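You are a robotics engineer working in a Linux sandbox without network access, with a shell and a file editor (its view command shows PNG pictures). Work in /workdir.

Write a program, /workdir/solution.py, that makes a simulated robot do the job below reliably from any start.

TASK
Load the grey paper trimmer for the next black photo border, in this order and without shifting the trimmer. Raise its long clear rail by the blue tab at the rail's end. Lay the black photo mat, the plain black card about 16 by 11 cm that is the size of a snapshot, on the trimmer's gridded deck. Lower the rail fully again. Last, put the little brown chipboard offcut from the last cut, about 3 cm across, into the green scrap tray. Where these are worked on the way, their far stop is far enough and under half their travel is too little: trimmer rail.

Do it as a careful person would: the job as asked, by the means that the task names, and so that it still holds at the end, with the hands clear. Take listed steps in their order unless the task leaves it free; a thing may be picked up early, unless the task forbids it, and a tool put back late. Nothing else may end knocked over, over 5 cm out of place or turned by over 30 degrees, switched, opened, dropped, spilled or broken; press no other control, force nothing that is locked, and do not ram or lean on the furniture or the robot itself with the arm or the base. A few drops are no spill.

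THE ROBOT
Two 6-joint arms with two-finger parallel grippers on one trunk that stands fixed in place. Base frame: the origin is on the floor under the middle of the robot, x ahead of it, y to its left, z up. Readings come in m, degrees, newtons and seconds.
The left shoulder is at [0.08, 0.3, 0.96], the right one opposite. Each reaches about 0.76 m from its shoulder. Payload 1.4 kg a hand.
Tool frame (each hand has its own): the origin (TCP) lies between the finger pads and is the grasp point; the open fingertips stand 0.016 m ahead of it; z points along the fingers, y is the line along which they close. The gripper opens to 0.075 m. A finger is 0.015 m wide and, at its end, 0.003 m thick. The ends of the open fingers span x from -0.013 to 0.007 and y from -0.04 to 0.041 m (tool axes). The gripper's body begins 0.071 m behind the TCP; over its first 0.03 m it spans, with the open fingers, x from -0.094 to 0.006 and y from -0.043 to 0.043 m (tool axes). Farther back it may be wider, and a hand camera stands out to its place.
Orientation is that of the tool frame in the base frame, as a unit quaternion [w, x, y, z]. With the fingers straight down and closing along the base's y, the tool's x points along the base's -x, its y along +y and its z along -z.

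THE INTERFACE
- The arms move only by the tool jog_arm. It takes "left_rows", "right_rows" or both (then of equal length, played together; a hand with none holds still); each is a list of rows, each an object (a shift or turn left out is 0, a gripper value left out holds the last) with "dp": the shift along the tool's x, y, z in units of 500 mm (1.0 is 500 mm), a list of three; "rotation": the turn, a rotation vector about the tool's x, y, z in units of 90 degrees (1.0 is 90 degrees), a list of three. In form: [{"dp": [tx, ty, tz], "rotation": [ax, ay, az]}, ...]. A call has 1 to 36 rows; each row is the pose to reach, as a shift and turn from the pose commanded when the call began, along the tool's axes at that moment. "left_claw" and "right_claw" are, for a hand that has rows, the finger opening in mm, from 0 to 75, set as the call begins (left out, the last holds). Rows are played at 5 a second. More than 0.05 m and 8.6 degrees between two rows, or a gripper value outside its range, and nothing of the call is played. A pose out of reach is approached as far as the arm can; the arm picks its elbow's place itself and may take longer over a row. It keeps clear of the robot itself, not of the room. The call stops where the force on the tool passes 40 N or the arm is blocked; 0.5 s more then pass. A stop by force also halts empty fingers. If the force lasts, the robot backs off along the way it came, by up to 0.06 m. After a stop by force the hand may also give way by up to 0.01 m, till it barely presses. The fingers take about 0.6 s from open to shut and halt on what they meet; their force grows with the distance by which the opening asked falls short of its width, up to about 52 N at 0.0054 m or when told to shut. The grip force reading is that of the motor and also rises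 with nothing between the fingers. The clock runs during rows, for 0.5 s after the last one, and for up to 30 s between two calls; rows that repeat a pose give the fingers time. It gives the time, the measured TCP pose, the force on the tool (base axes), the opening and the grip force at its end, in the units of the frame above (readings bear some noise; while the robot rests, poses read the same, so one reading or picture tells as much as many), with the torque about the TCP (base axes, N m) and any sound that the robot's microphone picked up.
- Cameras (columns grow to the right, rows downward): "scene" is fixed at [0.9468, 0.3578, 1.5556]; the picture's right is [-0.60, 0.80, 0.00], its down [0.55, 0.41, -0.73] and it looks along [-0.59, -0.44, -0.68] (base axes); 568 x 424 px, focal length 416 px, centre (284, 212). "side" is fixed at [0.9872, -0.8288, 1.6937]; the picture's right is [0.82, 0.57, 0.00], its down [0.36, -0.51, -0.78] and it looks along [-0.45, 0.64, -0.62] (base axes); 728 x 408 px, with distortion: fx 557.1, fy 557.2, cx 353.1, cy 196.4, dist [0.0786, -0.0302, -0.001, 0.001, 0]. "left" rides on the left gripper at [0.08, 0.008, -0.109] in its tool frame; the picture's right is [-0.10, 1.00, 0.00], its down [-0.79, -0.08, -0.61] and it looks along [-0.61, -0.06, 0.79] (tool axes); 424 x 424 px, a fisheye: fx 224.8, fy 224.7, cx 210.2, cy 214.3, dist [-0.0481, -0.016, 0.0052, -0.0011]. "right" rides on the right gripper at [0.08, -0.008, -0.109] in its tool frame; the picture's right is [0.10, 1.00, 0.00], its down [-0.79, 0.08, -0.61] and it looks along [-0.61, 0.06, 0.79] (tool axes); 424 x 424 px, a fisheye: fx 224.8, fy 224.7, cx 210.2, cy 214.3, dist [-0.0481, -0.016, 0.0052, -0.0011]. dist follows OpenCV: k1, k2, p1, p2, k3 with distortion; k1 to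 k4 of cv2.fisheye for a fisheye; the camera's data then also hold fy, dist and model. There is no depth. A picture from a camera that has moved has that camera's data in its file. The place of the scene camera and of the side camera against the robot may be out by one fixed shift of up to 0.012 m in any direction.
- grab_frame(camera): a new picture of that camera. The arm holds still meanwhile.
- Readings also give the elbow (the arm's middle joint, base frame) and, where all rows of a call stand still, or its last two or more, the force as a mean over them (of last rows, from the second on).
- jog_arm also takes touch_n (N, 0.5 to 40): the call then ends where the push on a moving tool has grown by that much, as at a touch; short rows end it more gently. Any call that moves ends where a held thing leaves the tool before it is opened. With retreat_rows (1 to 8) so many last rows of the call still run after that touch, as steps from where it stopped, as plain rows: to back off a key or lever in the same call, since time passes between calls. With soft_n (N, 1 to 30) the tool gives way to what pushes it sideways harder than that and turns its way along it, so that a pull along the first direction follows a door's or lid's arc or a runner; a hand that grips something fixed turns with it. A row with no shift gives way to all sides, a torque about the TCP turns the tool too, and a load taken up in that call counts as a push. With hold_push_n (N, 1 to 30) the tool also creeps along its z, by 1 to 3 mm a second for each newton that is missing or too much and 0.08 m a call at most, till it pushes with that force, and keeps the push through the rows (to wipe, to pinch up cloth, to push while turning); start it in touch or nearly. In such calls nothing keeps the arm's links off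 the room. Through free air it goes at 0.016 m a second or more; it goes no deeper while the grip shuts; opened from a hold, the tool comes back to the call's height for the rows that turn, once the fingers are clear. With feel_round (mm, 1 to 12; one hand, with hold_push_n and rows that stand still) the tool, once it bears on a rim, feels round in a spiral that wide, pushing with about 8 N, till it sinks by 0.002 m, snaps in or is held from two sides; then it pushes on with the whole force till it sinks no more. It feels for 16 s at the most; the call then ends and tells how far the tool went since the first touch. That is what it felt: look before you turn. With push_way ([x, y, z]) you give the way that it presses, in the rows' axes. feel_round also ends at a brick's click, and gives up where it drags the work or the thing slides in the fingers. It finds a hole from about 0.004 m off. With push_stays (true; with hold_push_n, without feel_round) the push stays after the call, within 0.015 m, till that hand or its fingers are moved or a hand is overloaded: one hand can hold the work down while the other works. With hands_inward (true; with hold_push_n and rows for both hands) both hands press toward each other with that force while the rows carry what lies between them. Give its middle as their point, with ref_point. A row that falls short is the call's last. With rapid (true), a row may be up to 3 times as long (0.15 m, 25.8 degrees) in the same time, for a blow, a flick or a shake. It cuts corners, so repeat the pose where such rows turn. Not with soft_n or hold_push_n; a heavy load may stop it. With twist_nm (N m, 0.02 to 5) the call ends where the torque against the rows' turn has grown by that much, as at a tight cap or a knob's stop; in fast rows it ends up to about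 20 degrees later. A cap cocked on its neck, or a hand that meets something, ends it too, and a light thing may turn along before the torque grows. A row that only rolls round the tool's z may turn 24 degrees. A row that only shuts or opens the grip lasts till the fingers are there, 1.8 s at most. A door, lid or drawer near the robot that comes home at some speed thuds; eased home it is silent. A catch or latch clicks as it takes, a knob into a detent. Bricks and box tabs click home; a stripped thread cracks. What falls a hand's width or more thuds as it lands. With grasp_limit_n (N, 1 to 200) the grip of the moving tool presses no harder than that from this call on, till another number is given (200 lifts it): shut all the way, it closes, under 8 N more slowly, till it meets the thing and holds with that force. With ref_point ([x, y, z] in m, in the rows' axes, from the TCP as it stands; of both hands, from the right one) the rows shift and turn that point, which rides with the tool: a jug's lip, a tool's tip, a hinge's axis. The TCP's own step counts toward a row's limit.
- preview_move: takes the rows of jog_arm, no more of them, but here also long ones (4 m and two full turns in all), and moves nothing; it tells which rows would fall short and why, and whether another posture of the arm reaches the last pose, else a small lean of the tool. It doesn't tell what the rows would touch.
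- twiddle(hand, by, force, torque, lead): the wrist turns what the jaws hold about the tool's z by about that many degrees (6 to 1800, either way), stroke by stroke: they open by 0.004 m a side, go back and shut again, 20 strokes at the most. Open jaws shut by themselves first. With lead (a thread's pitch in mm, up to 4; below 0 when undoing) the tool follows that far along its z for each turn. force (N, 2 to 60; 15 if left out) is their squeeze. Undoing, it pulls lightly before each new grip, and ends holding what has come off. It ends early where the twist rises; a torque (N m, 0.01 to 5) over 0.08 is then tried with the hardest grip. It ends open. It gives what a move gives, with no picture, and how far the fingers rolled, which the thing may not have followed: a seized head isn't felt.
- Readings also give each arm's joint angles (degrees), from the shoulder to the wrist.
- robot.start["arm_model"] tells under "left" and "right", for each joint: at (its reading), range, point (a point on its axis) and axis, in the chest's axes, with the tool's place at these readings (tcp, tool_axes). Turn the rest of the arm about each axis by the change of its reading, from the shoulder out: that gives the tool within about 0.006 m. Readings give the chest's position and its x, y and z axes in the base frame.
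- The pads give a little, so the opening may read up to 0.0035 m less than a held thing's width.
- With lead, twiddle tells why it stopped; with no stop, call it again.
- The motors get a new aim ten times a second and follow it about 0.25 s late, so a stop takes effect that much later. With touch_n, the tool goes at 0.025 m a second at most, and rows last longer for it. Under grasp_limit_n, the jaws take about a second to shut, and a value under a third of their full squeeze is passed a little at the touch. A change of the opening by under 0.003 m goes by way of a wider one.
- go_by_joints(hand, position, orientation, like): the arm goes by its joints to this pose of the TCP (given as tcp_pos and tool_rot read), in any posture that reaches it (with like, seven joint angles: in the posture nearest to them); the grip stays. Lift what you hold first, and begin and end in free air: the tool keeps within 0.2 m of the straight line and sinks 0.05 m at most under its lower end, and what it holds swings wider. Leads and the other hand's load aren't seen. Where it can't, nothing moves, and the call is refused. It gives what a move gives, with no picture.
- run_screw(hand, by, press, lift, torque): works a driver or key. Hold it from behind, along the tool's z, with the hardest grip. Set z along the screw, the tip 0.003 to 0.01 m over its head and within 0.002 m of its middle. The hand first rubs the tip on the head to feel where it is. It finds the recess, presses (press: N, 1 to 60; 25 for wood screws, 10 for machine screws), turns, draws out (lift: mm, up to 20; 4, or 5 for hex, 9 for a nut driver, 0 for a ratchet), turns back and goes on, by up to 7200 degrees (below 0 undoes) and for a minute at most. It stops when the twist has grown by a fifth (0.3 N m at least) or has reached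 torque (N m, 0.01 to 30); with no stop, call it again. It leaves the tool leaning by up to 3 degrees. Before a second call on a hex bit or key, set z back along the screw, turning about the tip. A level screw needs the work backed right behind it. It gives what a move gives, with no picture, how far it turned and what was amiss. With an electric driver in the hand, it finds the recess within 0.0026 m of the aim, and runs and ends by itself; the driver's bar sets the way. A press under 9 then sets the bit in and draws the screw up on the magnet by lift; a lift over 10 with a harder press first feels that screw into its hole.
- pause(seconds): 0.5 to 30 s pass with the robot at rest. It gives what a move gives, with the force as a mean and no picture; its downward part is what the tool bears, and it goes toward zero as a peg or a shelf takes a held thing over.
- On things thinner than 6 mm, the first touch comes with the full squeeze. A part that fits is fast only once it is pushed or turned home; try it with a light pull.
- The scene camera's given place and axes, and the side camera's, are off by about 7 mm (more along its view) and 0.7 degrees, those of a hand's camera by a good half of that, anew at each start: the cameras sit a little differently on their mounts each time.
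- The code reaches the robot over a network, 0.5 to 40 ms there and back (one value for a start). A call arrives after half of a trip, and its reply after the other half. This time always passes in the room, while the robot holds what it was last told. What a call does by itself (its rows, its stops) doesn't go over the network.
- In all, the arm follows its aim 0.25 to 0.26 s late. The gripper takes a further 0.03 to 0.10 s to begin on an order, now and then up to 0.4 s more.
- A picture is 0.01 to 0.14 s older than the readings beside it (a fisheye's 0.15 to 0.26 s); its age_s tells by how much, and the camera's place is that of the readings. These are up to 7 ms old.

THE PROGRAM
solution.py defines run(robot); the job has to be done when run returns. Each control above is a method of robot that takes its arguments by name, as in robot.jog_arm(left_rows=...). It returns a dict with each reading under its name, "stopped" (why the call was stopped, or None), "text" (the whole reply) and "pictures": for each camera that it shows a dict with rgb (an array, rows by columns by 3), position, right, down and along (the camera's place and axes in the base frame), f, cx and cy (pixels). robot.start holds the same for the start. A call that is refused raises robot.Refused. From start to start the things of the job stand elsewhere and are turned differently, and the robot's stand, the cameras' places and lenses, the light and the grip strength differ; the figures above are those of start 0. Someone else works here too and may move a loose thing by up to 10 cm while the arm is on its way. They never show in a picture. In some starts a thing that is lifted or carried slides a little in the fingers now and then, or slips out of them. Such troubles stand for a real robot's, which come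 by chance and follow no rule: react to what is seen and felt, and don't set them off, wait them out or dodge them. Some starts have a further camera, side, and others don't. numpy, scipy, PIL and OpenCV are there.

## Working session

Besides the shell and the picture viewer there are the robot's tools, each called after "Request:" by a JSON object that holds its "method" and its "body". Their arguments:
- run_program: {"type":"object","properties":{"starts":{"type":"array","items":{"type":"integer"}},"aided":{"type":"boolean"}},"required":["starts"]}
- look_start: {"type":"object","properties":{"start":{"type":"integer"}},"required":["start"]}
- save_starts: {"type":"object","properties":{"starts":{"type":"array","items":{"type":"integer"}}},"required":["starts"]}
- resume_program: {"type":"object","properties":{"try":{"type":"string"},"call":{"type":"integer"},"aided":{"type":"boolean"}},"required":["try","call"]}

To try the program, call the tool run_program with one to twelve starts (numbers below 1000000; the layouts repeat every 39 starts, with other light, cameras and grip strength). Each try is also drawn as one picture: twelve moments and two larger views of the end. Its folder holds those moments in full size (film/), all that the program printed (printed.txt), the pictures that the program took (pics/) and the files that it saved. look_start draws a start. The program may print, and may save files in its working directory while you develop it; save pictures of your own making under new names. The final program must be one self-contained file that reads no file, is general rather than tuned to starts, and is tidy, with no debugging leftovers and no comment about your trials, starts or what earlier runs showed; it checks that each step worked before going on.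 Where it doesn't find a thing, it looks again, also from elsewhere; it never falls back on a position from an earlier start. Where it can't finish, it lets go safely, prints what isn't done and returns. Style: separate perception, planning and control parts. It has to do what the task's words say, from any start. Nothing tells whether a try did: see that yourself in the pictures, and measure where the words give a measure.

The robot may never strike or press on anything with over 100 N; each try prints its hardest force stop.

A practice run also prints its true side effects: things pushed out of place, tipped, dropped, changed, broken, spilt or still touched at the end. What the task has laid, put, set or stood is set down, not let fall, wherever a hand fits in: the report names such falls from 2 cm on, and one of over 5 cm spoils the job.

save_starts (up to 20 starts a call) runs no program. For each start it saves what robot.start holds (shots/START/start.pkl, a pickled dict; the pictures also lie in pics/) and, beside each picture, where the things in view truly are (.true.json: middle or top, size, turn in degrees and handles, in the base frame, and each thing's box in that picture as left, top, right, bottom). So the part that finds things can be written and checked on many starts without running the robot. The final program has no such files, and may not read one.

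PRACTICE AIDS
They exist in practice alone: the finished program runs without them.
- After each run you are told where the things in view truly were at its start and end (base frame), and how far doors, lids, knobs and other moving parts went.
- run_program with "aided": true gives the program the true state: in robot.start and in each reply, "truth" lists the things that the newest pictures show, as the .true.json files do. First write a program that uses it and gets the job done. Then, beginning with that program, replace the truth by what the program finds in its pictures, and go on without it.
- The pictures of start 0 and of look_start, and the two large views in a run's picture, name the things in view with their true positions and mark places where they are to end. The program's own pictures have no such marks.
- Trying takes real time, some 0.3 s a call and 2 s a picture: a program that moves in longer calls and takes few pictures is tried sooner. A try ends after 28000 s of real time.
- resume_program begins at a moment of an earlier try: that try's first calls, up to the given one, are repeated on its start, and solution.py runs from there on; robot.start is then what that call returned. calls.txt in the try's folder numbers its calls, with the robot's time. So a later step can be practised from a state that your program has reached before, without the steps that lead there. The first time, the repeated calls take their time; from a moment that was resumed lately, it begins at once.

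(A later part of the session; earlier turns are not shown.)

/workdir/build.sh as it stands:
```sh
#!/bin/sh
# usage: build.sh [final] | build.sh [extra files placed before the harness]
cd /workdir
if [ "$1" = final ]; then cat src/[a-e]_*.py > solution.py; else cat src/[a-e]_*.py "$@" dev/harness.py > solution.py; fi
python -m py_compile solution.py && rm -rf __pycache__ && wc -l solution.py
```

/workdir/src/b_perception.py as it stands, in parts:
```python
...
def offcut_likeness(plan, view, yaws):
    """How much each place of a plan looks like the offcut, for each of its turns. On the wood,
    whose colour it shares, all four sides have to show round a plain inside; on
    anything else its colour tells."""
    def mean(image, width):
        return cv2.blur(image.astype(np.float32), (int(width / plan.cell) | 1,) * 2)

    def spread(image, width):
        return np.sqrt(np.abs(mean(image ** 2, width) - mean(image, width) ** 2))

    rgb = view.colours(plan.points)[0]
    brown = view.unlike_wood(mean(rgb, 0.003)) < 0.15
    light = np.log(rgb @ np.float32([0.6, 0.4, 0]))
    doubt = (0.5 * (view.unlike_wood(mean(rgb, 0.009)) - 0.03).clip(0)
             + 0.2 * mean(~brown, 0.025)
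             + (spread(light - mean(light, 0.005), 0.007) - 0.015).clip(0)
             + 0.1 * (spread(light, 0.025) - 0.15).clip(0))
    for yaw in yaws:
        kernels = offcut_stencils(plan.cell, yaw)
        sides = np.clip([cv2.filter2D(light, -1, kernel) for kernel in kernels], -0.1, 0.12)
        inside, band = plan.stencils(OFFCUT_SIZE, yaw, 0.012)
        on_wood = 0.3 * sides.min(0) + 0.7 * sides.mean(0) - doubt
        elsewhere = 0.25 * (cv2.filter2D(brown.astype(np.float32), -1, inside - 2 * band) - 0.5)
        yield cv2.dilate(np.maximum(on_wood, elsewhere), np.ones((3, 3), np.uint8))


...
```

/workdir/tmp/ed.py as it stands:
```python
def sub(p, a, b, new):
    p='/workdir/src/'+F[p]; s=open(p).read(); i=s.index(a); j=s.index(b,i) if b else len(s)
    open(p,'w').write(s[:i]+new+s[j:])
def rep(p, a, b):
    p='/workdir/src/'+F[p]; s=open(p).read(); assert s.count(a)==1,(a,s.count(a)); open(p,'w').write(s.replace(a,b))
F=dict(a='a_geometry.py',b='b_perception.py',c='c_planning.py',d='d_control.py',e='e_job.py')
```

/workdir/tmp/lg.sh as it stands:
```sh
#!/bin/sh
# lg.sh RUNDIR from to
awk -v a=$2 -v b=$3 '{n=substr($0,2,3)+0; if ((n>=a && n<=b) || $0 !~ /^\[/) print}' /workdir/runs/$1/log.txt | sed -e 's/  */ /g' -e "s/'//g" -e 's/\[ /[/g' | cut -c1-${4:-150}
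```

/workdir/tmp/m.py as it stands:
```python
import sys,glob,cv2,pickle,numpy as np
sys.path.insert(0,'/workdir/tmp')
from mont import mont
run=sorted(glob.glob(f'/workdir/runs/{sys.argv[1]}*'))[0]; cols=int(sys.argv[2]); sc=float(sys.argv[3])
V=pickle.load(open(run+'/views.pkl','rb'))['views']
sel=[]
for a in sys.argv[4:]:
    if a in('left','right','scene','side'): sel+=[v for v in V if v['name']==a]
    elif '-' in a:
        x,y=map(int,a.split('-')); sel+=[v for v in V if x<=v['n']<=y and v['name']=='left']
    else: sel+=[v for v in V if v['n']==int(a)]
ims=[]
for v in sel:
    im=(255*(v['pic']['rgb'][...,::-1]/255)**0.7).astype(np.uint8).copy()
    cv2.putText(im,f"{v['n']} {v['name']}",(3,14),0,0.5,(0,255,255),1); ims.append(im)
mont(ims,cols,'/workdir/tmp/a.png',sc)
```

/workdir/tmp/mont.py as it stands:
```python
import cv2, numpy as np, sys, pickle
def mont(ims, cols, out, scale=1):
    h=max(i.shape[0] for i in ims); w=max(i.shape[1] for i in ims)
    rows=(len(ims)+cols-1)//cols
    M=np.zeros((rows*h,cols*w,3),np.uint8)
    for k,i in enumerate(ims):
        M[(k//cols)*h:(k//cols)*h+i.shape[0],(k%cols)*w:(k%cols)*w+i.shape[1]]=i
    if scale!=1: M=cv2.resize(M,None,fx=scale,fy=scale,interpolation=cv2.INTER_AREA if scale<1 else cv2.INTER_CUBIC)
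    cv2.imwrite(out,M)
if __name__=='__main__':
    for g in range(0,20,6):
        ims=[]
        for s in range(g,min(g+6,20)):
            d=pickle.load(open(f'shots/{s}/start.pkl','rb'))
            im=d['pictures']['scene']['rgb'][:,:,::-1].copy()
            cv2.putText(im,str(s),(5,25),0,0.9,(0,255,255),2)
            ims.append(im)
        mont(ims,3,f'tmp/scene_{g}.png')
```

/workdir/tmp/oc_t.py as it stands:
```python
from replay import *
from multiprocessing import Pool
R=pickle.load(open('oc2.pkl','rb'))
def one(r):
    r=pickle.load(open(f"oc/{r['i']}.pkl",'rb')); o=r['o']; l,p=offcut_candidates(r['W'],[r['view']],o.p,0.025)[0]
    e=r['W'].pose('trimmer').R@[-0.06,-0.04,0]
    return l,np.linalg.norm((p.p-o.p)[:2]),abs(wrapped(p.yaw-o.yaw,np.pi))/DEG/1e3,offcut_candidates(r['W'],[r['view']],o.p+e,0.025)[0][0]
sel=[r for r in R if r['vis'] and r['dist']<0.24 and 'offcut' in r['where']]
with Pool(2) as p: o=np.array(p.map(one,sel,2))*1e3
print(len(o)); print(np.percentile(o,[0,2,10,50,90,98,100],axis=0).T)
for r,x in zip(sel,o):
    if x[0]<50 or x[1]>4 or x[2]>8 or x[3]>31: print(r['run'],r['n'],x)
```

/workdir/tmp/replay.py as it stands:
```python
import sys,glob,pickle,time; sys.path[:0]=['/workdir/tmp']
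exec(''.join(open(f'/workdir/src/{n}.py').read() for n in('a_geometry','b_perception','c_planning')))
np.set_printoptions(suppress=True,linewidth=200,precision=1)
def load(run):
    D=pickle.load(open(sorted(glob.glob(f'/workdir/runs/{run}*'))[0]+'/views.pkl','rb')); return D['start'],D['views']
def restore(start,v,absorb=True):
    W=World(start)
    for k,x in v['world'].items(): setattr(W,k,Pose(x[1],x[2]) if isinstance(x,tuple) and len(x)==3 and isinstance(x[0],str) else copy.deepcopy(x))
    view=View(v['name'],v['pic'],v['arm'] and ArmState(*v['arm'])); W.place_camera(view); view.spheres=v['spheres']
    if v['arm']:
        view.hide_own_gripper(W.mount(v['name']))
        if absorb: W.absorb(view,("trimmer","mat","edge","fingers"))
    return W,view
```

```bash
cd /workdir/tmp && python - <<'E'
from ed import *
rep('b','''sides = np.clip([cv2.filter2D(light, -1, kernel) for kernel in kernels], -0.1, 0.12)''','''sides = 0.15 * np.tanh([cv2.filter2D(light, -1, kernel) / 0.15 for kernel in kernels])''')
E
OMP_NUM_THREADS=1 python oc_t.py; cd ..; ./build.sh
```

```text
139
[[ 37.4  51.3  65.3  95.6 113.9 118.3 119.6]
 [  0.    0.5   0.7   1.8   3.    4.    7.5]
 [  0.    0.1   0.3   1.2   3.2   4.4   4.6]
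 [  0.    0.    0.   17.   26.6  29.7  31.8]]
013_start0 113 [68.5  0.7  4.4 31.8]
013_start15 140 [101.7   4.3   0.5   5.2]
032_start50 110 [70.1  7.5  0.  17.3]
036_start105 106 [82.1  4.6  0.3 22.7]
036_start85 117 [42.6  0.5  0.8  0. ]
036_start85 186 [37.4  0.7  0.7  0. ]
1894 solution.py
```

Request:
{"method": "run_program", "body": {"starts": [85,46,71,60,93,52,55], "aided": true}}

```text
start 85: the program ran to its end; ended at 406 s after 151 calls; force stops 0; side effects: none; picture: runs/037_start85/film.png
truly, at the start (base frame, m): trimmer rail middle [0.56, -0.037, 0.774], turned to -0.0 degrees (shut 0.0, open 100.0); black photo mat middle [0.382, 0.198, 0.762], its own corners [[0.287, 0.219, 0.76], [0.396, 0.102, 0.76], [0.477, 0.177, 0.76], [0.368, 0.294, 0.76]], 100% lying open; trimmer deck top [0.528, 0.009, 0.771], turned -45.0 degrees; chipboard offcut middle [0.455, 0.262, 0.761], turned 104.0 degrees; green scrap tray middle [0.512, 0.296, 0.775], turned 135.0 degrees; beach snapshot middle [0.247, 0.361, 0.762], its own corners [[0.157, 0.372, 0.76], [0.271, 0.272, 0.76], [0.338, 0.349, 0.76], [0.224, 0.449, 0.761]], 100% lying open; hills snapshot middle [0.392, 0.463, 0.762], its own corners [[0.304, 0.485, 0.76], [0.405, 0.373, 0.76], [0.481, 0.441, 0.76], [0.38, 0.554, 0.76]], 100% lying open; swing-out ruler middle [0.461, 0.098, 0.768], turned to 0.0 degrees (shut 0.0, open 90.0); rubber brayer middle [0.353, 0.601, 0.772], turned -42.0 degrees; fern card middle [0.685, 0.331, 0.763], its own corners [[0.635, 0.291, 0.76], [0.708, 0.272, 0.763], [0.735, 0.37, 0.762], [0.662, 0.39, 0.76]], 100% lying open; width stop middle [0.654, 0.117, 0.779], slid to 0.0 (shut 0.0, open 0.09); journal card middle [0.477, 0.598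, 0.761], its own corners [[0.415, 0.585, 0.76], [0.471, 0.534, 0.76], [0.54, 0.61, 0.76], [0.483, 0.661, 0.76]], 100% lying open; paper trimmer middle [0.528, 0.015, 0.77], turned -45.0 degrees; narrow black mat middle [0.562, 0.583, 0.761], its own corners [[0.48, 0.516, 0.76], [0.501, 0.497, 0.76], [0.644, 0.65, 0.76], [0.623, 0.67, 0.76]], 100% lying open; rubber roller middle [0.403, 0.658, 0.776], turned to -0.1 degrees (shut 0.0, open 360.0); black feather die-cut middle [0.758, 0.334, 0.763], turned -25.0 degrees
truly, at the end (base frame, m): trimmer rail middle [0.56, -0.038, 0.774], turned to 0.1 degrees (shut 0.0, open 100.0); black photo mat middle [0.528, 0.012, 0.772], its own corners [[0.536, 0.109, 0.773], [0.435, -0.015, 0.769], [0.52, -0.085, 0.77], [0.621, 0.039, 0.774]], 100% lying open; trimmer deck top [0.528, 0.009, 0.771], turned -45.0 degrees; chipboard offcut middle [0.509, 0.297, 0.765], turned 115.0 degrees; green scrap tray middle [0.513, 0.296, 0.775], turned 135.0 degrees; rubber brayer middle [0.353, 0.601, 0.772], turned -42.0 degrees; hills snapshot middle [0.392, 0.463, 0.762], its own corners [[0.304, 0.485, 0.76], [0.405, 0.373, 0.76], [0.481, 0.441, 0.76], [0.38, 0.554, 0.76]], 100% lying open; beach snapshot middle [0.247, 0.361, 0.762], its own corners [[0.157, 0.372, 0.76], [0.271, 0.272, 0.76], [0.338, 0.349, 0.76], [0.224, 0.449, 0.761]], 100% lying open; rubber roller middle [0.403, 0.658, 0.776], turned to -0.1 degrees (shut 0.0, open 360.0); journal card middle [0.477, 0.598, 0.761], its own corners [[0.415, 0.585, 0.76], [0.471, 0.534, 0.76], [0.54, 0.61, 0.76], [0.483, 0.661, 0.76]], 100% lying open
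truly, parts that move: trimmer rail turns from 0 (shut) to 100 (open) degrees: -0 at the start, -0 to 99.4 on the way, 0.1 at the end; swing-out ruler turns from 0 (shut) to 90 (open) degrees: 0 at the start, 0 to 0 on the way, 0 at the end; width stop slides from 0 (shut) to 90 (open) mm: 0 at the start, 0 to 0 on the way, 0 at the end; rubber roller turns from 0 (shut) to 360 (open) degrees: -0.1 at the start, -0.1 to -0.1 on the way, -0.1 at the end

start 46: the program ran to its end; ended at 355 s after 130 calls; force stops 0; side effects: none; picture: runs/037_start46/film.png
truly, at the start (base frame, m): trimmer rail middle [0.56, -0.037, 0.774], turned to -0.0 degrees (shut 0.0, open 100.0); black photo mat middle [0.382, 0.198, 0.762], its own corners [[0.287, 0.219, 0.76], [0.396, 0.102, 0.76], [0.477, 0.177, 0.76], [0.368, 0.294, 0.76]], 100% lying open; trimmer deck top [0.528, 0.009, 0.771], turned -45.0 degrees; chipboard offcut middle [0.455, 0.262, 0.761], turned 104.0 degrees; green scrap tray middle [0.512, 0.296, 0.775], turned 135.0 degrees; hills snapshot middle [0.392, 0.463, 0.762], its own corners [[0.304, 0.485, 0.76], [0.405, 0.373, 0.76], [0.481, 0.441, 0.76], [0.38, 0.554, 0.76]], 100% lying open; beach snapshot middle [0.247, 0.361, 0.762], its own corners [[0.157, 0.372, 0.76], [0.271, 0.272, 0.76], [0.338, 0.349, 0.76], [0.224, 0.449, 0.761]], 100% lying open; swing-out ruler middle [0.461, 0.098, 0.768], turned to 0.0 degrees (shut 0.0, open 90.0); rubber brayer middle [0.353, 0.601, 0.772], turned -42.0 degrees; fern card middle [0.685, 0.331, 0.763], its own corners [[0.635, 0.291, 0.76], [0.708, 0.272, 0.763], [0.735, 0.37, 0.762], [0.662, 0.39, 0.76]], 100% lying open; journal card middle [0.477, 0.598, 0.761], its own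 corners [[0.415, 0.585, 0.76], [0.471, 0.534, 0.76], [0.54, 0.61, 0.76], [0.483, 0.661, 0.76]], 100% lying open; width stop middle [0.654, 0.117, 0.779], slid to 0.0 (shut 0.0, open 0.09); paper trimmer middle [0.528, 0.015, 0.77], turned -45.0 degrees; narrow black mat middle [0.562, 0.583, 0.761], its own corners [[0.48, 0.516, 0.76], [0.501, 0.497, 0.76], [0.644, 0.65, 0.76], [0.623, 0.67, 0.76]], 100% lying open; rubber roller middle [0.403, 0.658, 0.776], turned to -0.1 degrees (shut 0.0, open 360.0); black compass die-cut middle [0.791, 0.343, 0.763], turned -48.0 degrees
truly, at the end (base frame, m): trimmer rail middle [0.56, -0.038, 0.774], turned to 0.1 degrees (shut 0.0, open 100.0); black photo mat middle [0.528, 0.011, 0.772], its own corners [[0.537, 0.107, 0.773], [0.434, -0.015, 0.769], [0.518, -0.086, 0.77], [0.621, 0.037, 0.774]], 100% lying open; trimmer deck top [0.528, 0.009, 0.771], turned -45.0 degrees; chipboard offcut middle [0.513, 0.292, 0.765], turned 96.0 degrees; green scrap tray middle [0.512, 0.296, 0.775], turned 135.0 degrees; rubber brayer middle [0.353, 0.601, 0.772], turned -42.0 degrees; hills snapshot middle [0.392, 0.463, 0.762], its own corners [[0.304, 0.485, 0.76], [0.405, 0.373, 0.76], [0.481, 0.441, 0.76], [0.38, 0.554, 0.76]], 100% lying open; beach snapshot middle [0.247, 0.361, 0.762], its own corners [[0.157, 0.372, 0.76], [0.271, 0.272, 0.76], [0.338, 0.349, 0.76], [0.224, 0.449, 0.761]], 100% lying open; rubber roller middle [0.403, 0.658, 0.776], turned to -0.1 degrees (shut 0.0, open 360.0); journal card middle [0.477, 0.598, 0.761], its own corners [[0.415, 0.585, 0.76], [0.471, 0.534, 0.76], [0.54, 0.61, 0.76], [0.483, 0.661, 0.76]], 100% lying open
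truly, parts that move: trimmer rail turns from 0 (shut) to 100 (open) degrees: -0 at the start, -0 to 99.2 on the way, 0.1 at the end; swing-out ruler turns from 0 (shut) to 90 (open) degrees: 0 at the start, 0 to 0 on the way, 0 at the end; width stop slides from 0 (shut) to 90 (open) mm: 0 at the start, 0 to 0 on the way, 0 at the end; rubber roller turns from 0 (shut) to 360 (open) degrees: -0.1 at the start, -0.1 to -0.1 on the way, -0.1 at the end

start 71: the program ran to its end; ended at 356 s after 129 calls; force stops 0; side effects: none; picture: runs/037_start71/film.png
truly, at the start (base frame, m): trimmer rail middle [0.56, -0.108, 0.774], turned to -0.0 degrees (shut 0.0, open 100.0); black photo mat middle [0.382, 0.127, 0.762], its own corners [[0.287, 0.148, 0.76], [0.396, 0.031, 0.76], [0.477, 0.106, 0.76], [0.368, 0.223, 0.76]], 100% lying open; trimmer deck top [0.528, -0.061, 0.771], turned -45.0 degrees; chipboard offcut middle [0.483, 0.17, 0.761], turned -113.0 degrees; green scrap tray middle [0.511, 0.291, 0.775], turned -148.0 degrees; hills snapshot middle [0.392, 0.392, 0.762], its own corners [[0.304, 0.415, 0.76], [0.405, 0.302, 0.76], [0.481, 0.37, 0.76], [0.38, 0.483, 0.76]], 100% lying open; beach snapshot middle [0.247, 0.29, 0.762], its own corners [[0.157, 0.301, 0.76], [0.271, 0.202, 0.76], [0.338, 0.279, 0.76], [0.224, 0.378, 0.761]], 100% lying open; rubber brayer middle [0.353, 0.531, 0.772], turned -42.0 degrees; journal card middle [0.477, 0.527, 0.761], its own corners [[0.415, 0.515, 0.76], [0.471, 0.464, 0.76], [0.54, 0.539, 0.76], [0.483, 0.59, 0.76]], 100% lying open; paper trimmer middle [0.528, -0.055, 0.77], turned -45.0 degrees; narrow black mat middle [0.562, 0.513, 0.761], its own corners [[0.48, 0.446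, 0.76], [0.501, 0.426, 0.76], [0.644, 0.579, 0.76], [0.623, 0.599, 0.76]], 100% lying open; swing-out ruler middle [0.461, 0.027, 0.768], turned to 0.0 degrees (shut 0.0, open 90.0); rubber roller middle [0.403, 0.587, 0.776], turned to -0.1 degrees (shut 0.0, open 360.0); fern card middle [0.685, 0.26, 0.763], its own corners [[0.635, 0.221, 0.76], [0.708, 0.201, 0.763], [0.735, 0.3, 0.762], [0.662, 0.319, 0.76]], 100% lying open; width stop middle [0.654, 0.046, 0.779], slid to 0.0 (shut 0.0, open 0.09); black feather die-cut middle [0.758, 0.263, 0.763], turned -25.0 degrees
truly, at the end (base frame, m): trimmer rail middle [0.56, -0.108, 0.774], turned to 0.1 degrees (shut 0.0, open 100.0); black photo mat middle [0.528, -0.058, 0.772], its own corners [[0.538, 0.039, 0.773], [0.435, -0.083, 0.769], [0.519, -0.155, 0.77], [0.622, -0.033, 0.774]], 100% lying open; trimmer deck top [0.528, -0.062, 0.771], turned -45.0 degrees; chipboard offcut middle [0.507, 0.293, 0.765], turned -96.0 degrees; green scrap tray middle [0.511, 0.291, 0.775], turned -147.0 degrees; rubber brayer middle [0.353, 0.531, 0.772], turned -42.0 degrees; rubber roller middle [0.403, 0.587, 0.776], turned to -0.1 degrees (shut 0.0, open 360.0); hills snapshot middle [0.392, 0.392, 0.762], its own corners [[0.304, 0.415, 0.76], [0.405, 0.302, 0.76], [0.481, 0.37, 0.76], [0.38, 0.483, 0.76]], 100% lying open; beach snapshot middle [0.247, 0.29, 0.762], its own corners [[0.157, 0.301, 0.76], [0.271, 0.202, 0.76], [0.338, 0.279, 0.76], [0.224, 0.378, 0.761]], 100% lying open; journal card middle [0.477, 0.527, 0.761], its own corners [[0.415, 0.515, 0.76], [0.471, 0.464, 0.76], [0.54, 0.539, 0.76], [0.483, 0.59, 0.76]], 100% lying open
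truly, parts that move: trimmer rail turns from 0 (shut) to 100 (open) degrees: -0 at the start, -0 to 99.2 on the way, 0.1 at the end; swing-out ruler turns from 0 (shut) to 90 (open) degrees: 0 at the start, 0 to 0 on the way, 0 at the end; rubber roller turns from 0 (shut) to 360 (open) degrees: -0.1 at the start, -0.1 to -0.1 on the way, -0.1 at the end; width stop slides from 0 (shut) to 90 (open) mm: 0 at the start, 0 to 0 on the way, 0 at the end

start 60: the program ran to its end; ended at 318 s after 128 calls; force stops 0; side effects: none; picture: runs/037_start60/film.png
truly, at the start (base frame, m): trimmer rail middle [0.522, 0.42, 0.774], turned to -0.0 degrees (shut 0.0, open 100.0); black photo mat middle [0.23, 0.46, 0.762], its own corners [[0.148, 0.408, 0.76], [0.308, 0.402, 0.76], [0.312, 0.512, 0.76], [0.152, 0.518, 0.76]], 100% lying open; trimmer deck top [0.467, 0.43, 0.771], turned 0.0 degrees; chipboard offcut middle [0.088, 0.583, 0.761], turned 56.0 degrees; green scrap tray middle [0.253, 0.605, 0.775], turned -126.0 degrees; hills snapshot middle [0.05, 0.655, 0.762], its own corners [[-0.028, 0.608, 0.76], [0.123, 0.6, 0.76], [0.128, 0.702, 0.76], [-0.023, 0.71, 0.76]], 100% lying open; fern card middle [0.35, 0.768, 0.763], its own corners [[0.343, 0.705, 0.76], [0.409, 0.743, 0.763], [0.358, 0.831, 0.762], [0.292, 0.793, 0.76]], 100% lying open; beach snapshot middle [0.02, 0.48, 0.762], its own corners [[-0.052, 0.424, 0.76], [0.099, 0.434, 0.76], [0.092, 0.536, 0.76], [-0.059, 0.526, 0.761]], 100% lying open; swing-out ruler middle [0.357, 0.445, 0.768], turned to 0.0 degrees (shut 0.0, open 90.0); journal card middle [0.015, 0.81, 0.761], its own corners [[-0.021, 0.757, 0.76], [0.055, 0.761, 0.76], [0.05, 0.863, 0.76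], [-0.026, 0.859, 0.76]], 100% lying open; narrow black mat middle [0.085, 0.86, 0.761], its own corners [[0.074, 0.755, 0.76], [0.103, 0.756, 0.76], [0.096, 0.965, 0.76], [0.067, 0.964, 0.76]], 100% lying open; rubber brayer middle [-0.076, 0.725, 0.772], turned 3.0 degrees; width stop middle [0.48, 0.595, 0.779], slid to 0.0 (shut 0.0, open 0.09); black feather die-cut middle [0.4, 0.822, 0.763], turned 20.0 degrees; rubber roller middle [-0.08, 0.8, 0.776], turned to -0.1 degrees (shut 0.0, open 360.0); black compass die-cut middle [0.417, 0.852, 0.763], turned -3.0 degrees
truly, at the end (base frame, m): trimmer rail middle [0.523, 0.42, 0.774], turned to 0.1 degrees (shut 0.0, open 100.0); black photo mat middle [0.465, 0.429, 0.772], its own corners [[0.393, 0.364, 0.77], [0.552, 0.384, 0.77], [0.538, 0.493, 0.773], [0.379, 0.473, 0.773]], 100% lying open; trimmer deck top [0.468, 0.43, 0.771], turned 0.0 degrees; chipboard offcut middle [0.252, 0.603, 0.765], turned 25.0 degrees; green scrap tray middle [0.253, 0.605, 0.775], turned -126.0 degrees; swing-out ruler middle [0.358, 0.444, 0.768], turned to 0.0 degrees (shut 0.0, open 90.0); width stop middle [0.48, 0.595, 0.779], slid to 0.0 (shut 0.0, open 0.09); paper trimmer middle [0.463, 0.434, 0.77], turned 0.0 degrees; beach snapshot middle [0.02, 0.48, 0.762], its own corners [[-0.052, 0.424, 0.76], [0.099, 0.434, 0.76], [0.092, 0.536, 0.76], [-0.059, 0.526, 0.761]], 100% lying open; hills snapshot middle [0.05, 0.656, 0.762], its own corners [[-0.029, 0.609, 0.76], [0.123, 0.601, 0.76], [0.128, 0.703, 0.76], [-0.023, 0.711, 0.76]], 100% lying open; fern card middle [0.35, 0.768, 0.763], its own corners [[0.343, 0.705, 0.76], [0.409, 0.743, 0.763], [0.358, 0.831, 0.762], [0.292, 0.793, 0.76]], 100% lying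 open
truly, parts that move: trimmer rail turns from 0 (shut) to 100 (open) degrees: -0 at the start, -0 to 99.6 on the way, 0.1 at the end; swing-out ruler turns from 0 (shut) to 90 (open) degrees: 0 at the start, 0 to 0 on the way, 0 at the end; width stop slides from 0 (shut) to 90 (open) mm: 0 at the start, 0 to 0 on the way, 0 at the end; rubber roller turns from 0 (shut) to 360 (open) degrees: -0.1 at the start, -0.1 to -0.1 on the way, -0.1 at the end

start 93: the program ran to its end; ended at 867 s after 272 calls; force stops 0; side effects: none; picture: runs/037_start93/film.png
truly, at the start (base frame, m): trimmer rail middle [0.472, 0.42, 0.774], turned to -0.0 degrees (shut 0.0, open 100.0); black photo mat middle [0.18, 0.46, 0.762], its own corners [[0.098, 0.408, 0.76], [0.258, 0.402, 0.76], [0.262, 0.512, 0.76], [0.102, 0.518, 0.76]], 100% lying open; trimmer deck top [0.417, 0.43, 0.771], turned 0.0 degrees; chipboard offcut middle [0.034, 0.555, 0.761], turned -35.0 degrees; green scrap tray middle [0.182, 0.654, 0.775], turned 174.0 degrees; fern card middle [0.3, 0.768, 0.763], its own corners [[0.293, 0.705, 0.76], [0.359, 0.743, 0.763], [0.308, 0.831, 0.762], [0.242, 0.793, 0.76]], 100% lying open; hills snapshot middle [0.0, 0.655, 0.762], its own corners [[-0.078, 0.608, 0.76], [0.073, 0.6, 0.76], [0.078, 0.702, 0.76], [-0.073, 0.71, 0.76]], 100% lying open; swing-out ruler middle [0.307, 0.445, 0.768], turned to 0.0 degrees (shut 0.0, open 90.0); width stop middle [0.43, 0.595, 0.779], slid to 0.0 (shut 0.0, open 0.09); black feather die-cut middle [0.35, 0.822, 0.763], turned 20.0 degrees; beach snapshot middle [-0.03, 0.48, 0.762], its own corners [[-0.102, 0.424, 0.76], [0.049, 0.434, 0.76], [0.042, 0.536, 0.76], [-0.109, 0.526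, 0.761]], 100% lying open; narrow black mat middle [0.035, 0.86, 0.761], its own corners [[0.024, 0.755, 0.76], [0.053, 0.756, 0.76], [0.046, 0.965, 0.76], [0.017, 0.964, 0.76]], 100% lying open; black compass die-cut middle [0.367, 0.852, 0.763], turned -3.0 degrees; journal card middle [-0.035, 0.81, 0.761], its own corners [[-0.071, 0.757, 0.76], [0.005, 0.761, 0.76], [0.0, 0.863, 0.76], [-0.076, 0.859, 0.76]], 100% lying open; black wheel die-cut middle [0.354, 0.885, 0.763], turned 0.0 degrees; paper trimmer middle [0.412, 0.434, 0.77], turned 0.0 degrees
truly, at the end (base frame, m): trimmer rail middle [0.472, 0.633, 0.97], turned to 99.5 degrees (shut 0.0, open 100.0); black photo mat middle [0.178, 0.457, 0.762], its own corners [[0.097, 0.405, 0.76], [0.256, 0.399, 0.76], [0.26, 0.509, 0.76], [0.101, 0.515, 0.76]], 100% lying open; trimmer deck top [0.417, 0.43, 0.771], turned 0.0 degrees; chipboard offcut middle [0.034, 0.555, 0.761], turned -35.0 degrees; green scrap tray middle [0.182, 0.654, 0.775], turned 174.0 degrees; swing-out ruler middle [0.307, 0.445, 0.768], turned to 0.0 degrees (shut 0.0, open 90.0); width stop middle [0.43, 0.595, 0.779], slid to 0.0 (shut 0.0, open 0.09); paper trimmer middle [0.413, 0.434, 0.77], turned 0.0 degrees; fern card middle [0.3, 0.768, 0.763], its own corners [[0.293, 0.705, 0.76], [0.359, 0.743, 0.763], [0.308, 0.831, 0.762], [0.242, 0.793, 0.76]], 100% lying open
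truly, parts that move: trimmer rail turns from 0 (shut) to 100 (open) degrees: -0 at the start, -0 to 99.5 on the way, 99.5 at the end; swing-out ruler turns from 0 (shut) to 90 (open) degrees: 0 at the start, 0 to 0 on the way, 0 at the end; width stop slides from 0 (shut) to 90 (open) mm: 0 at the start, 0 to 0 on the way, 0 at the end
Could not lay the mat on the deck: the mat has been moved.
Not done: lay the mat on the deck; lower the rail; put the offcut into the tray

start 52: the program ran to its end; ended at 340 s after 131 calls; force stops 0; side effects: none; picture: runs/037_start52/film.png
truly, at the start (base frame, m): trimmer rail middle [0.631, -0.037, 0.774], turned to -0.0 degrees (shut 0.0, open 100.0); black photo mat middle [0.453, 0.198, 0.762], its own corners [[0.358, 0.219, 0.76], [0.467, 0.102, 0.76], [0.547, 0.177, 0.76], [0.438, 0.294, 0.76]], 100% lying open; trimmer deck top [0.599, 0.009, 0.771], turned -45.0 degrees; chipboard offcut middle [0.65, 0.259, 0.761], turned 72.0 degrees; green scrap tray middle [0.601, 0.356, 0.775], turned 138.0 degrees; beach snapshot middle [0.318, 0.361, 0.762], its own corners [[0.227, 0.372, 0.76], [0.342, 0.272, 0.76], [0.409, 0.349, 0.76], [0.294, 0.449, 0.761]], 100% lying open; hills snapshot middle [0.463, 0.463, 0.762], its own corners [[0.375, 0.485, 0.76], [0.476, 0.373, 0.76], [0.552, 0.441, 0.76], [0.45, 0.554, 0.76]], 100% lying open; swing-out ruler middle [0.532, 0.098, 0.768], turned to 0.0 degrees (shut 0.0, open 90.0); rubber brayer middle [0.424, 0.601, 0.772], turned -42.0 degrees; journal card middle [0.548, 0.598, 0.761], its own corners [[0.486, 0.585, 0.76], [0.542, 0.534, 0.76], [0.61, 0.61, 0.76], [0.554, 0.661, 0.76]], 100% lying open; paper trimmer middle [0.598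, 0.015, 0.77], turned -45.0 degrees; fern card middle [0.756, 0.331, 0.763], its own corners [[0.706, 0.291, 0.76], [0.779, 0.272, 0.763], [0.805, 0.37, 0.762], [0.732, 0.39, 0.76]], 100% lying open; rubber roller middle [0.474, 0.658, 0.776], turned to -0.1 degrees (shut 0.0, open 360.0); narrow black mat middle [0.633, 0.583, 0.761], its own corners [[0.551, 0.516, 0.76], [0.572, 0.497, 0.76], [0.715, 0.65, 0.76], [0.694, 0.67, 0.76]], 100% lying open; width stop middle [0.725, 0.117, 0.779], slid to 0.0 (shut 0.0, open 0.09)
truly, at the end (base frame, m): trimmer rail middle [0.631, -0.038, 0.774], turned to 0.1 degrees (shut 0.0, open 100.0); black photo mat middle [0.603, 0.008, 0.772], its own corners [[0.618, 0.103, 0.774], [0.508, -0.012, 0.77], [0.587, -0.088, 0.77], [0.698, 0.027, 0.774]], 100% lying open; trimmer deck top [0.599, 0.009, 0.771], turned -45.0 degrees; chipboard offcut middle [0.597, 0.358, 0.765], turned 78.0 degrees; green scrap tray middle [0.601, 0.356, 0.775], turned 138.0 degrees; rubber brayer middle [0.424, 0.601, 0.772], turned -42.0 degrees; beach snapshot middle [0.318, 0.361, 0.762], its own corners [[0.227, 0.372, 0.76], [0.342, 0.272, 0.76], [0.409, 0.349, 0.76], [0.294, 0.449, 0.761]], 100% lying open; hills snapshot middle [0.463, 0.463, 0.762], its own corners [[0.375, 0.485, 0.76], [0.476, 0.373, 0.76], [0.552, 0.441, 0.76], [0.45, 0.554, 0.76]], 100% lying open; rubber roller middle [0.474, 0.658, 0.776], turned to -0.1 degrees (shut 0.0, open 360.0)
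truly, parts that move: trimmer rail turns from 0 (shut) to 100 (open) degrees: -0 at the start, -0 to 99.6 on the way, 0.1 at the end; swing-out ruler turns from 0 (shut) to 90 (open) degrees: 0 at the start, 0 to 0 on the way, 0 at the end; rubber roller turns from 0 (shut) to 360 (open) degrees: -0.1 at the start, -0.1 to -0.1 on the way, -0.1 at the end; width stop slides from 0 (shut) to 90 (open) mm: 0 at the start, 0 to 0 on the way, 0 at the end

start 55: the program ran to its end; ended at 336 s after 130 calls; force stops 0; side effects: none; picture: runs/037_start55/film.png
truly, at the start (base frame, m): trimmer rail middle [0.595, -0.002, 0.774], turned to -0.0 degrees (shut 0.0, open 100.0); black photo mat middle [0.417, 0.233, 0.762], its own corners [[0.323, 0.254, 0.76], [0.432, 0.137, 0.76], [0.512, 0.212, 0.76], [0.403, 0.329, 0.76]], 100% lying open; trimmer deck top [0.563, 0.045, 0.771], turned -45.0 degrees; chipboard offcut middle [0.533, 0.333, 0.761], turned 44.0 degrees; green scrap tray middle [0.604, 0.447, 0.775], turned -65.0 degrees; beach snapshot middle [0.283, 0.396, 0.762], its own corners [[0.192, 0.407, 0.76], [0.307, 0.308, 0.76], [0.374, 0.385, 0.76], [0.259, 0.484, 0.761]], 100% lying open; swing-out ruler middle [0.496, 0.133, 0.768], turned to 0.0 degrees (shut 0.0, open 90.0); hills snapshot middle [0.428, 0.498, 0.762], its own corners [[0.339, 0.521, 0.76], [0.441, 0.408, 0.76], [0.516, 0.476, 0.76], [0.415, 0.589, 0.76]], 100% lying open; paper trimmer middle [0.563, 0.051, 0.77], turned -45.0 degrees; rubber brayer middle [0.388, 0.637, 0.772], turned -42.0 degrees; width stop middle [0.689, 0.152, 0.779], slid to 0.0 (shut 0.0, open 0.09); fern card middle [0.72, 0.366, 0.763], its own corners [[0.671, 0.327,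 0.76], [0.744, 0.307, 0.763], [0.77, 0.406, 0.762], [0.697, 0.425, 0.76]], 100% lying open; journal card middle [0.513, 0.633, 0.761], its own corners [[0.45, 0.621, 0.76], [0.506, 0.57, 0.76], [0.575, 0.645, 0.76], [0.519, 0.696, 0.76]], 100% lying open; narrow black mat middle [0.597, 0.619, 0.761], its own corners [[0.515, 0.552, 0.76], [0.536, 0.532, 0.76], [0.68, 0.686, 0.76], [0.659, 0.705, 0.76]], 100% lying open; rubber roller middle [0.438, 0.693, 0.776], turned to -0.1 degrees (shut 0.0, open 360.0); black feather die-cut middle [0.793, 0.369, 0.763], turned -25.0 degrees
truly, at the end (base frame, m): trimmer rail middle [0.596, -0.002, 0.774], turned to 0.1 degrees (shut 0.0, open 100.0); black photo mat middle [0.565, 0.045, 0.772], its own corners [[0.575, 0.142, 0.773], [0.472, 0.019, 0.769], [0.556, -0.051, 0.77], [0.659, 0.071, 0.774]], 100% lying open; trimmer deck top [0.564, 0.044, 0.771], turned -45.0 degrees; chipboard offcut middle [0.6, 0.443, 0.765], turned 55.0 degrees; green scrap tray middle [0.604, 0.447, 0.775], turned -65.0 degrees; beach snapshot middle [0.283, 0.396, 0.762], its own corners [[0.192, 0.407, 0.76], [0.307, 0.308, 0.76], [0.374, 0.385, 0.76], [0.259, 0.484, 0.761]], 100% lying open; rubber brayer middle [0.388, 0.637, 0.772], turned -42.0 degrees; hills snapshot middle [0.428, 0.498, 0.762], its own corners [[0.339, 0.521, 0.76], [0.441, 0.408, 0.76], [0.516, 0.476, 0.76], [0.415, 0.589, 0.76]], 100% lying open; rubber roller middle [0.438, 0.693, 0.776], turned to -0.1 degrees (shut 0.0, open 360.0)
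truly, parts that move: trimmer rail turns from 0 (shut) to 100 (open) degrees: -0 at the start, -0 to 99.3 on the way, 0.1 at the end; swing-out ruler turns from 0 (shut) to 90 (open) degrees: 0 at the start, 0 to 0 on the way, 0 at the end; width stop slides from 0 (shut) to 90 (open) mm: 0 at the start, 0 to 0 on the way, 0 at the end; rubber roller turns from 0 (shut) to 360 (open) degrees: -0.1 at the start, -0.1 to -0.1 on the way, -0.1 at the end
```

```bash
cd /workdir; for r in runs/037_*; do echo $r $(grep -c SETBACK $r/log.txt) $(grep -c STOP $r/log.txt) $(tail -1 $r/log.txt); done; grep -h -B3 SETBACK runs/037_start85/log.txt | sed -e 's/  */ /g' | cut -c1-150;  tmp/lg.sh 037_start93 44 60 | grep -v back_off; cd tmp; python m.py 037_start93 4 1.1 49-56
```

```text
runs/037_start46 0 0 [130 355] END cpu 98
runs/037_start52 0 0 [131 340] END cpu 77
runs/037_start55 0 0 [130 336] END cpu 75
runs/037_start60 0 0 [128 318] END cpu 75
runs/037_start71 0 0 [129 356] END cpu 100
runs/037_start85 1 0 [151 406] END cpu 113
runs/037_start93 12 0 [272 867] END cpu 488
[114 330] bin_offcut>pick_offcut>approach>trace l tip [-231.4 127.4 0.8] miss [-1.3 -0.4 1.2] F [-5.1, 2.2, 1.7] w 26.8 0.0 
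[115 332] bin_offcut>pick_offcut>trace l tip [-231.2 127.5 0.6] miss [-1. -0.4 1.1] F [-3.4, 1.2, 3.4] w 26.8 0.0 
[116 335] bin_offcut>pick_offcut>grip l tip [-230.1 127.9 0.8] miss [-0. 0.2 1.3] F [1.5, 0.7, 2.8] w 0.0 0.0 
[116 335] SETBACK the fingers missed the offcut
[44 141] slide_mat>travel l tip [-237.8 29.3 47.9] miss [-0.2 -0.8 -0.2] F [-0.7, 1.6, 1.3] w 74.9 0.1 
[45 141] absorb left tmef -> tmef [-0.2 -0.4 -0.1]
[46 147] slide_mat>grip l tip [-239.3 27. 46. ] miss [-1.5 -2.6 -1.9] F [0.4, 2.0, 0.2] w 0.0 0.0 
[47 150] slide_mat>trace l tip [-238.8 29.5 0.1] miss [-1.5 -0.3 0.1] F [1.0, -0.3, 2.1] w 0.0 0.1 
[48 152] slide_mat>trace l tip [-238.9 29.9 -0.1] miss [-1.4 -0.1 -0. ] F [1.9, 0.0, 4.8] w 0.0 0.0 
[49 152] TRUE black photo mat {centre: [0.18, 0.46, 0.761], top_z: 0.761, yaw: -2, cz: [0, 0, 1, 0]}
[49 152] absorb left tmef -> te [-0. -0.1 -0. ]
[50 152] absorb left tmef -> te [-0. -0.1 -0. ]
[52 152] absorb left m -> [0. 0. 0.]
[52 152] absorb scene m -> m 
[52 152] absorb side m -> 
[52 152] find_mat => True 0.7s
[52 152] SETBACK the mat has been moved
[56 165] locate_mat>look_at>travel l tip [61.3 293.9 79.6] miss [-1.4 -0.8 -0.2] F [-2.3, -4.6, 1.3] w 0.0 0.1 
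[57 168] locate_mat>look_at>grip l tip [62.3 294.7 84.2] miss [-0.3 0.1 4.3] F [-1.6, -4.9, 1.3] w 74.9 0.1 
[58 168] TRUE black photo mat {centre: [0.18, 0.46, 0.762], top_z: 0.764, yaw: -2, cz: [0, 0, 0, 0]}
[58 168] absorb left tmef -> tmf [0.4 -0.2 -1.3]
[58 168] find_mat => False 0.7s
[60 168] absorb left m -> [0. 0. 0.]
[60 168] absorb scene m -> m 
[60 168] absorb side m -> m 
[60 168] find_mat => True 1.0s
```

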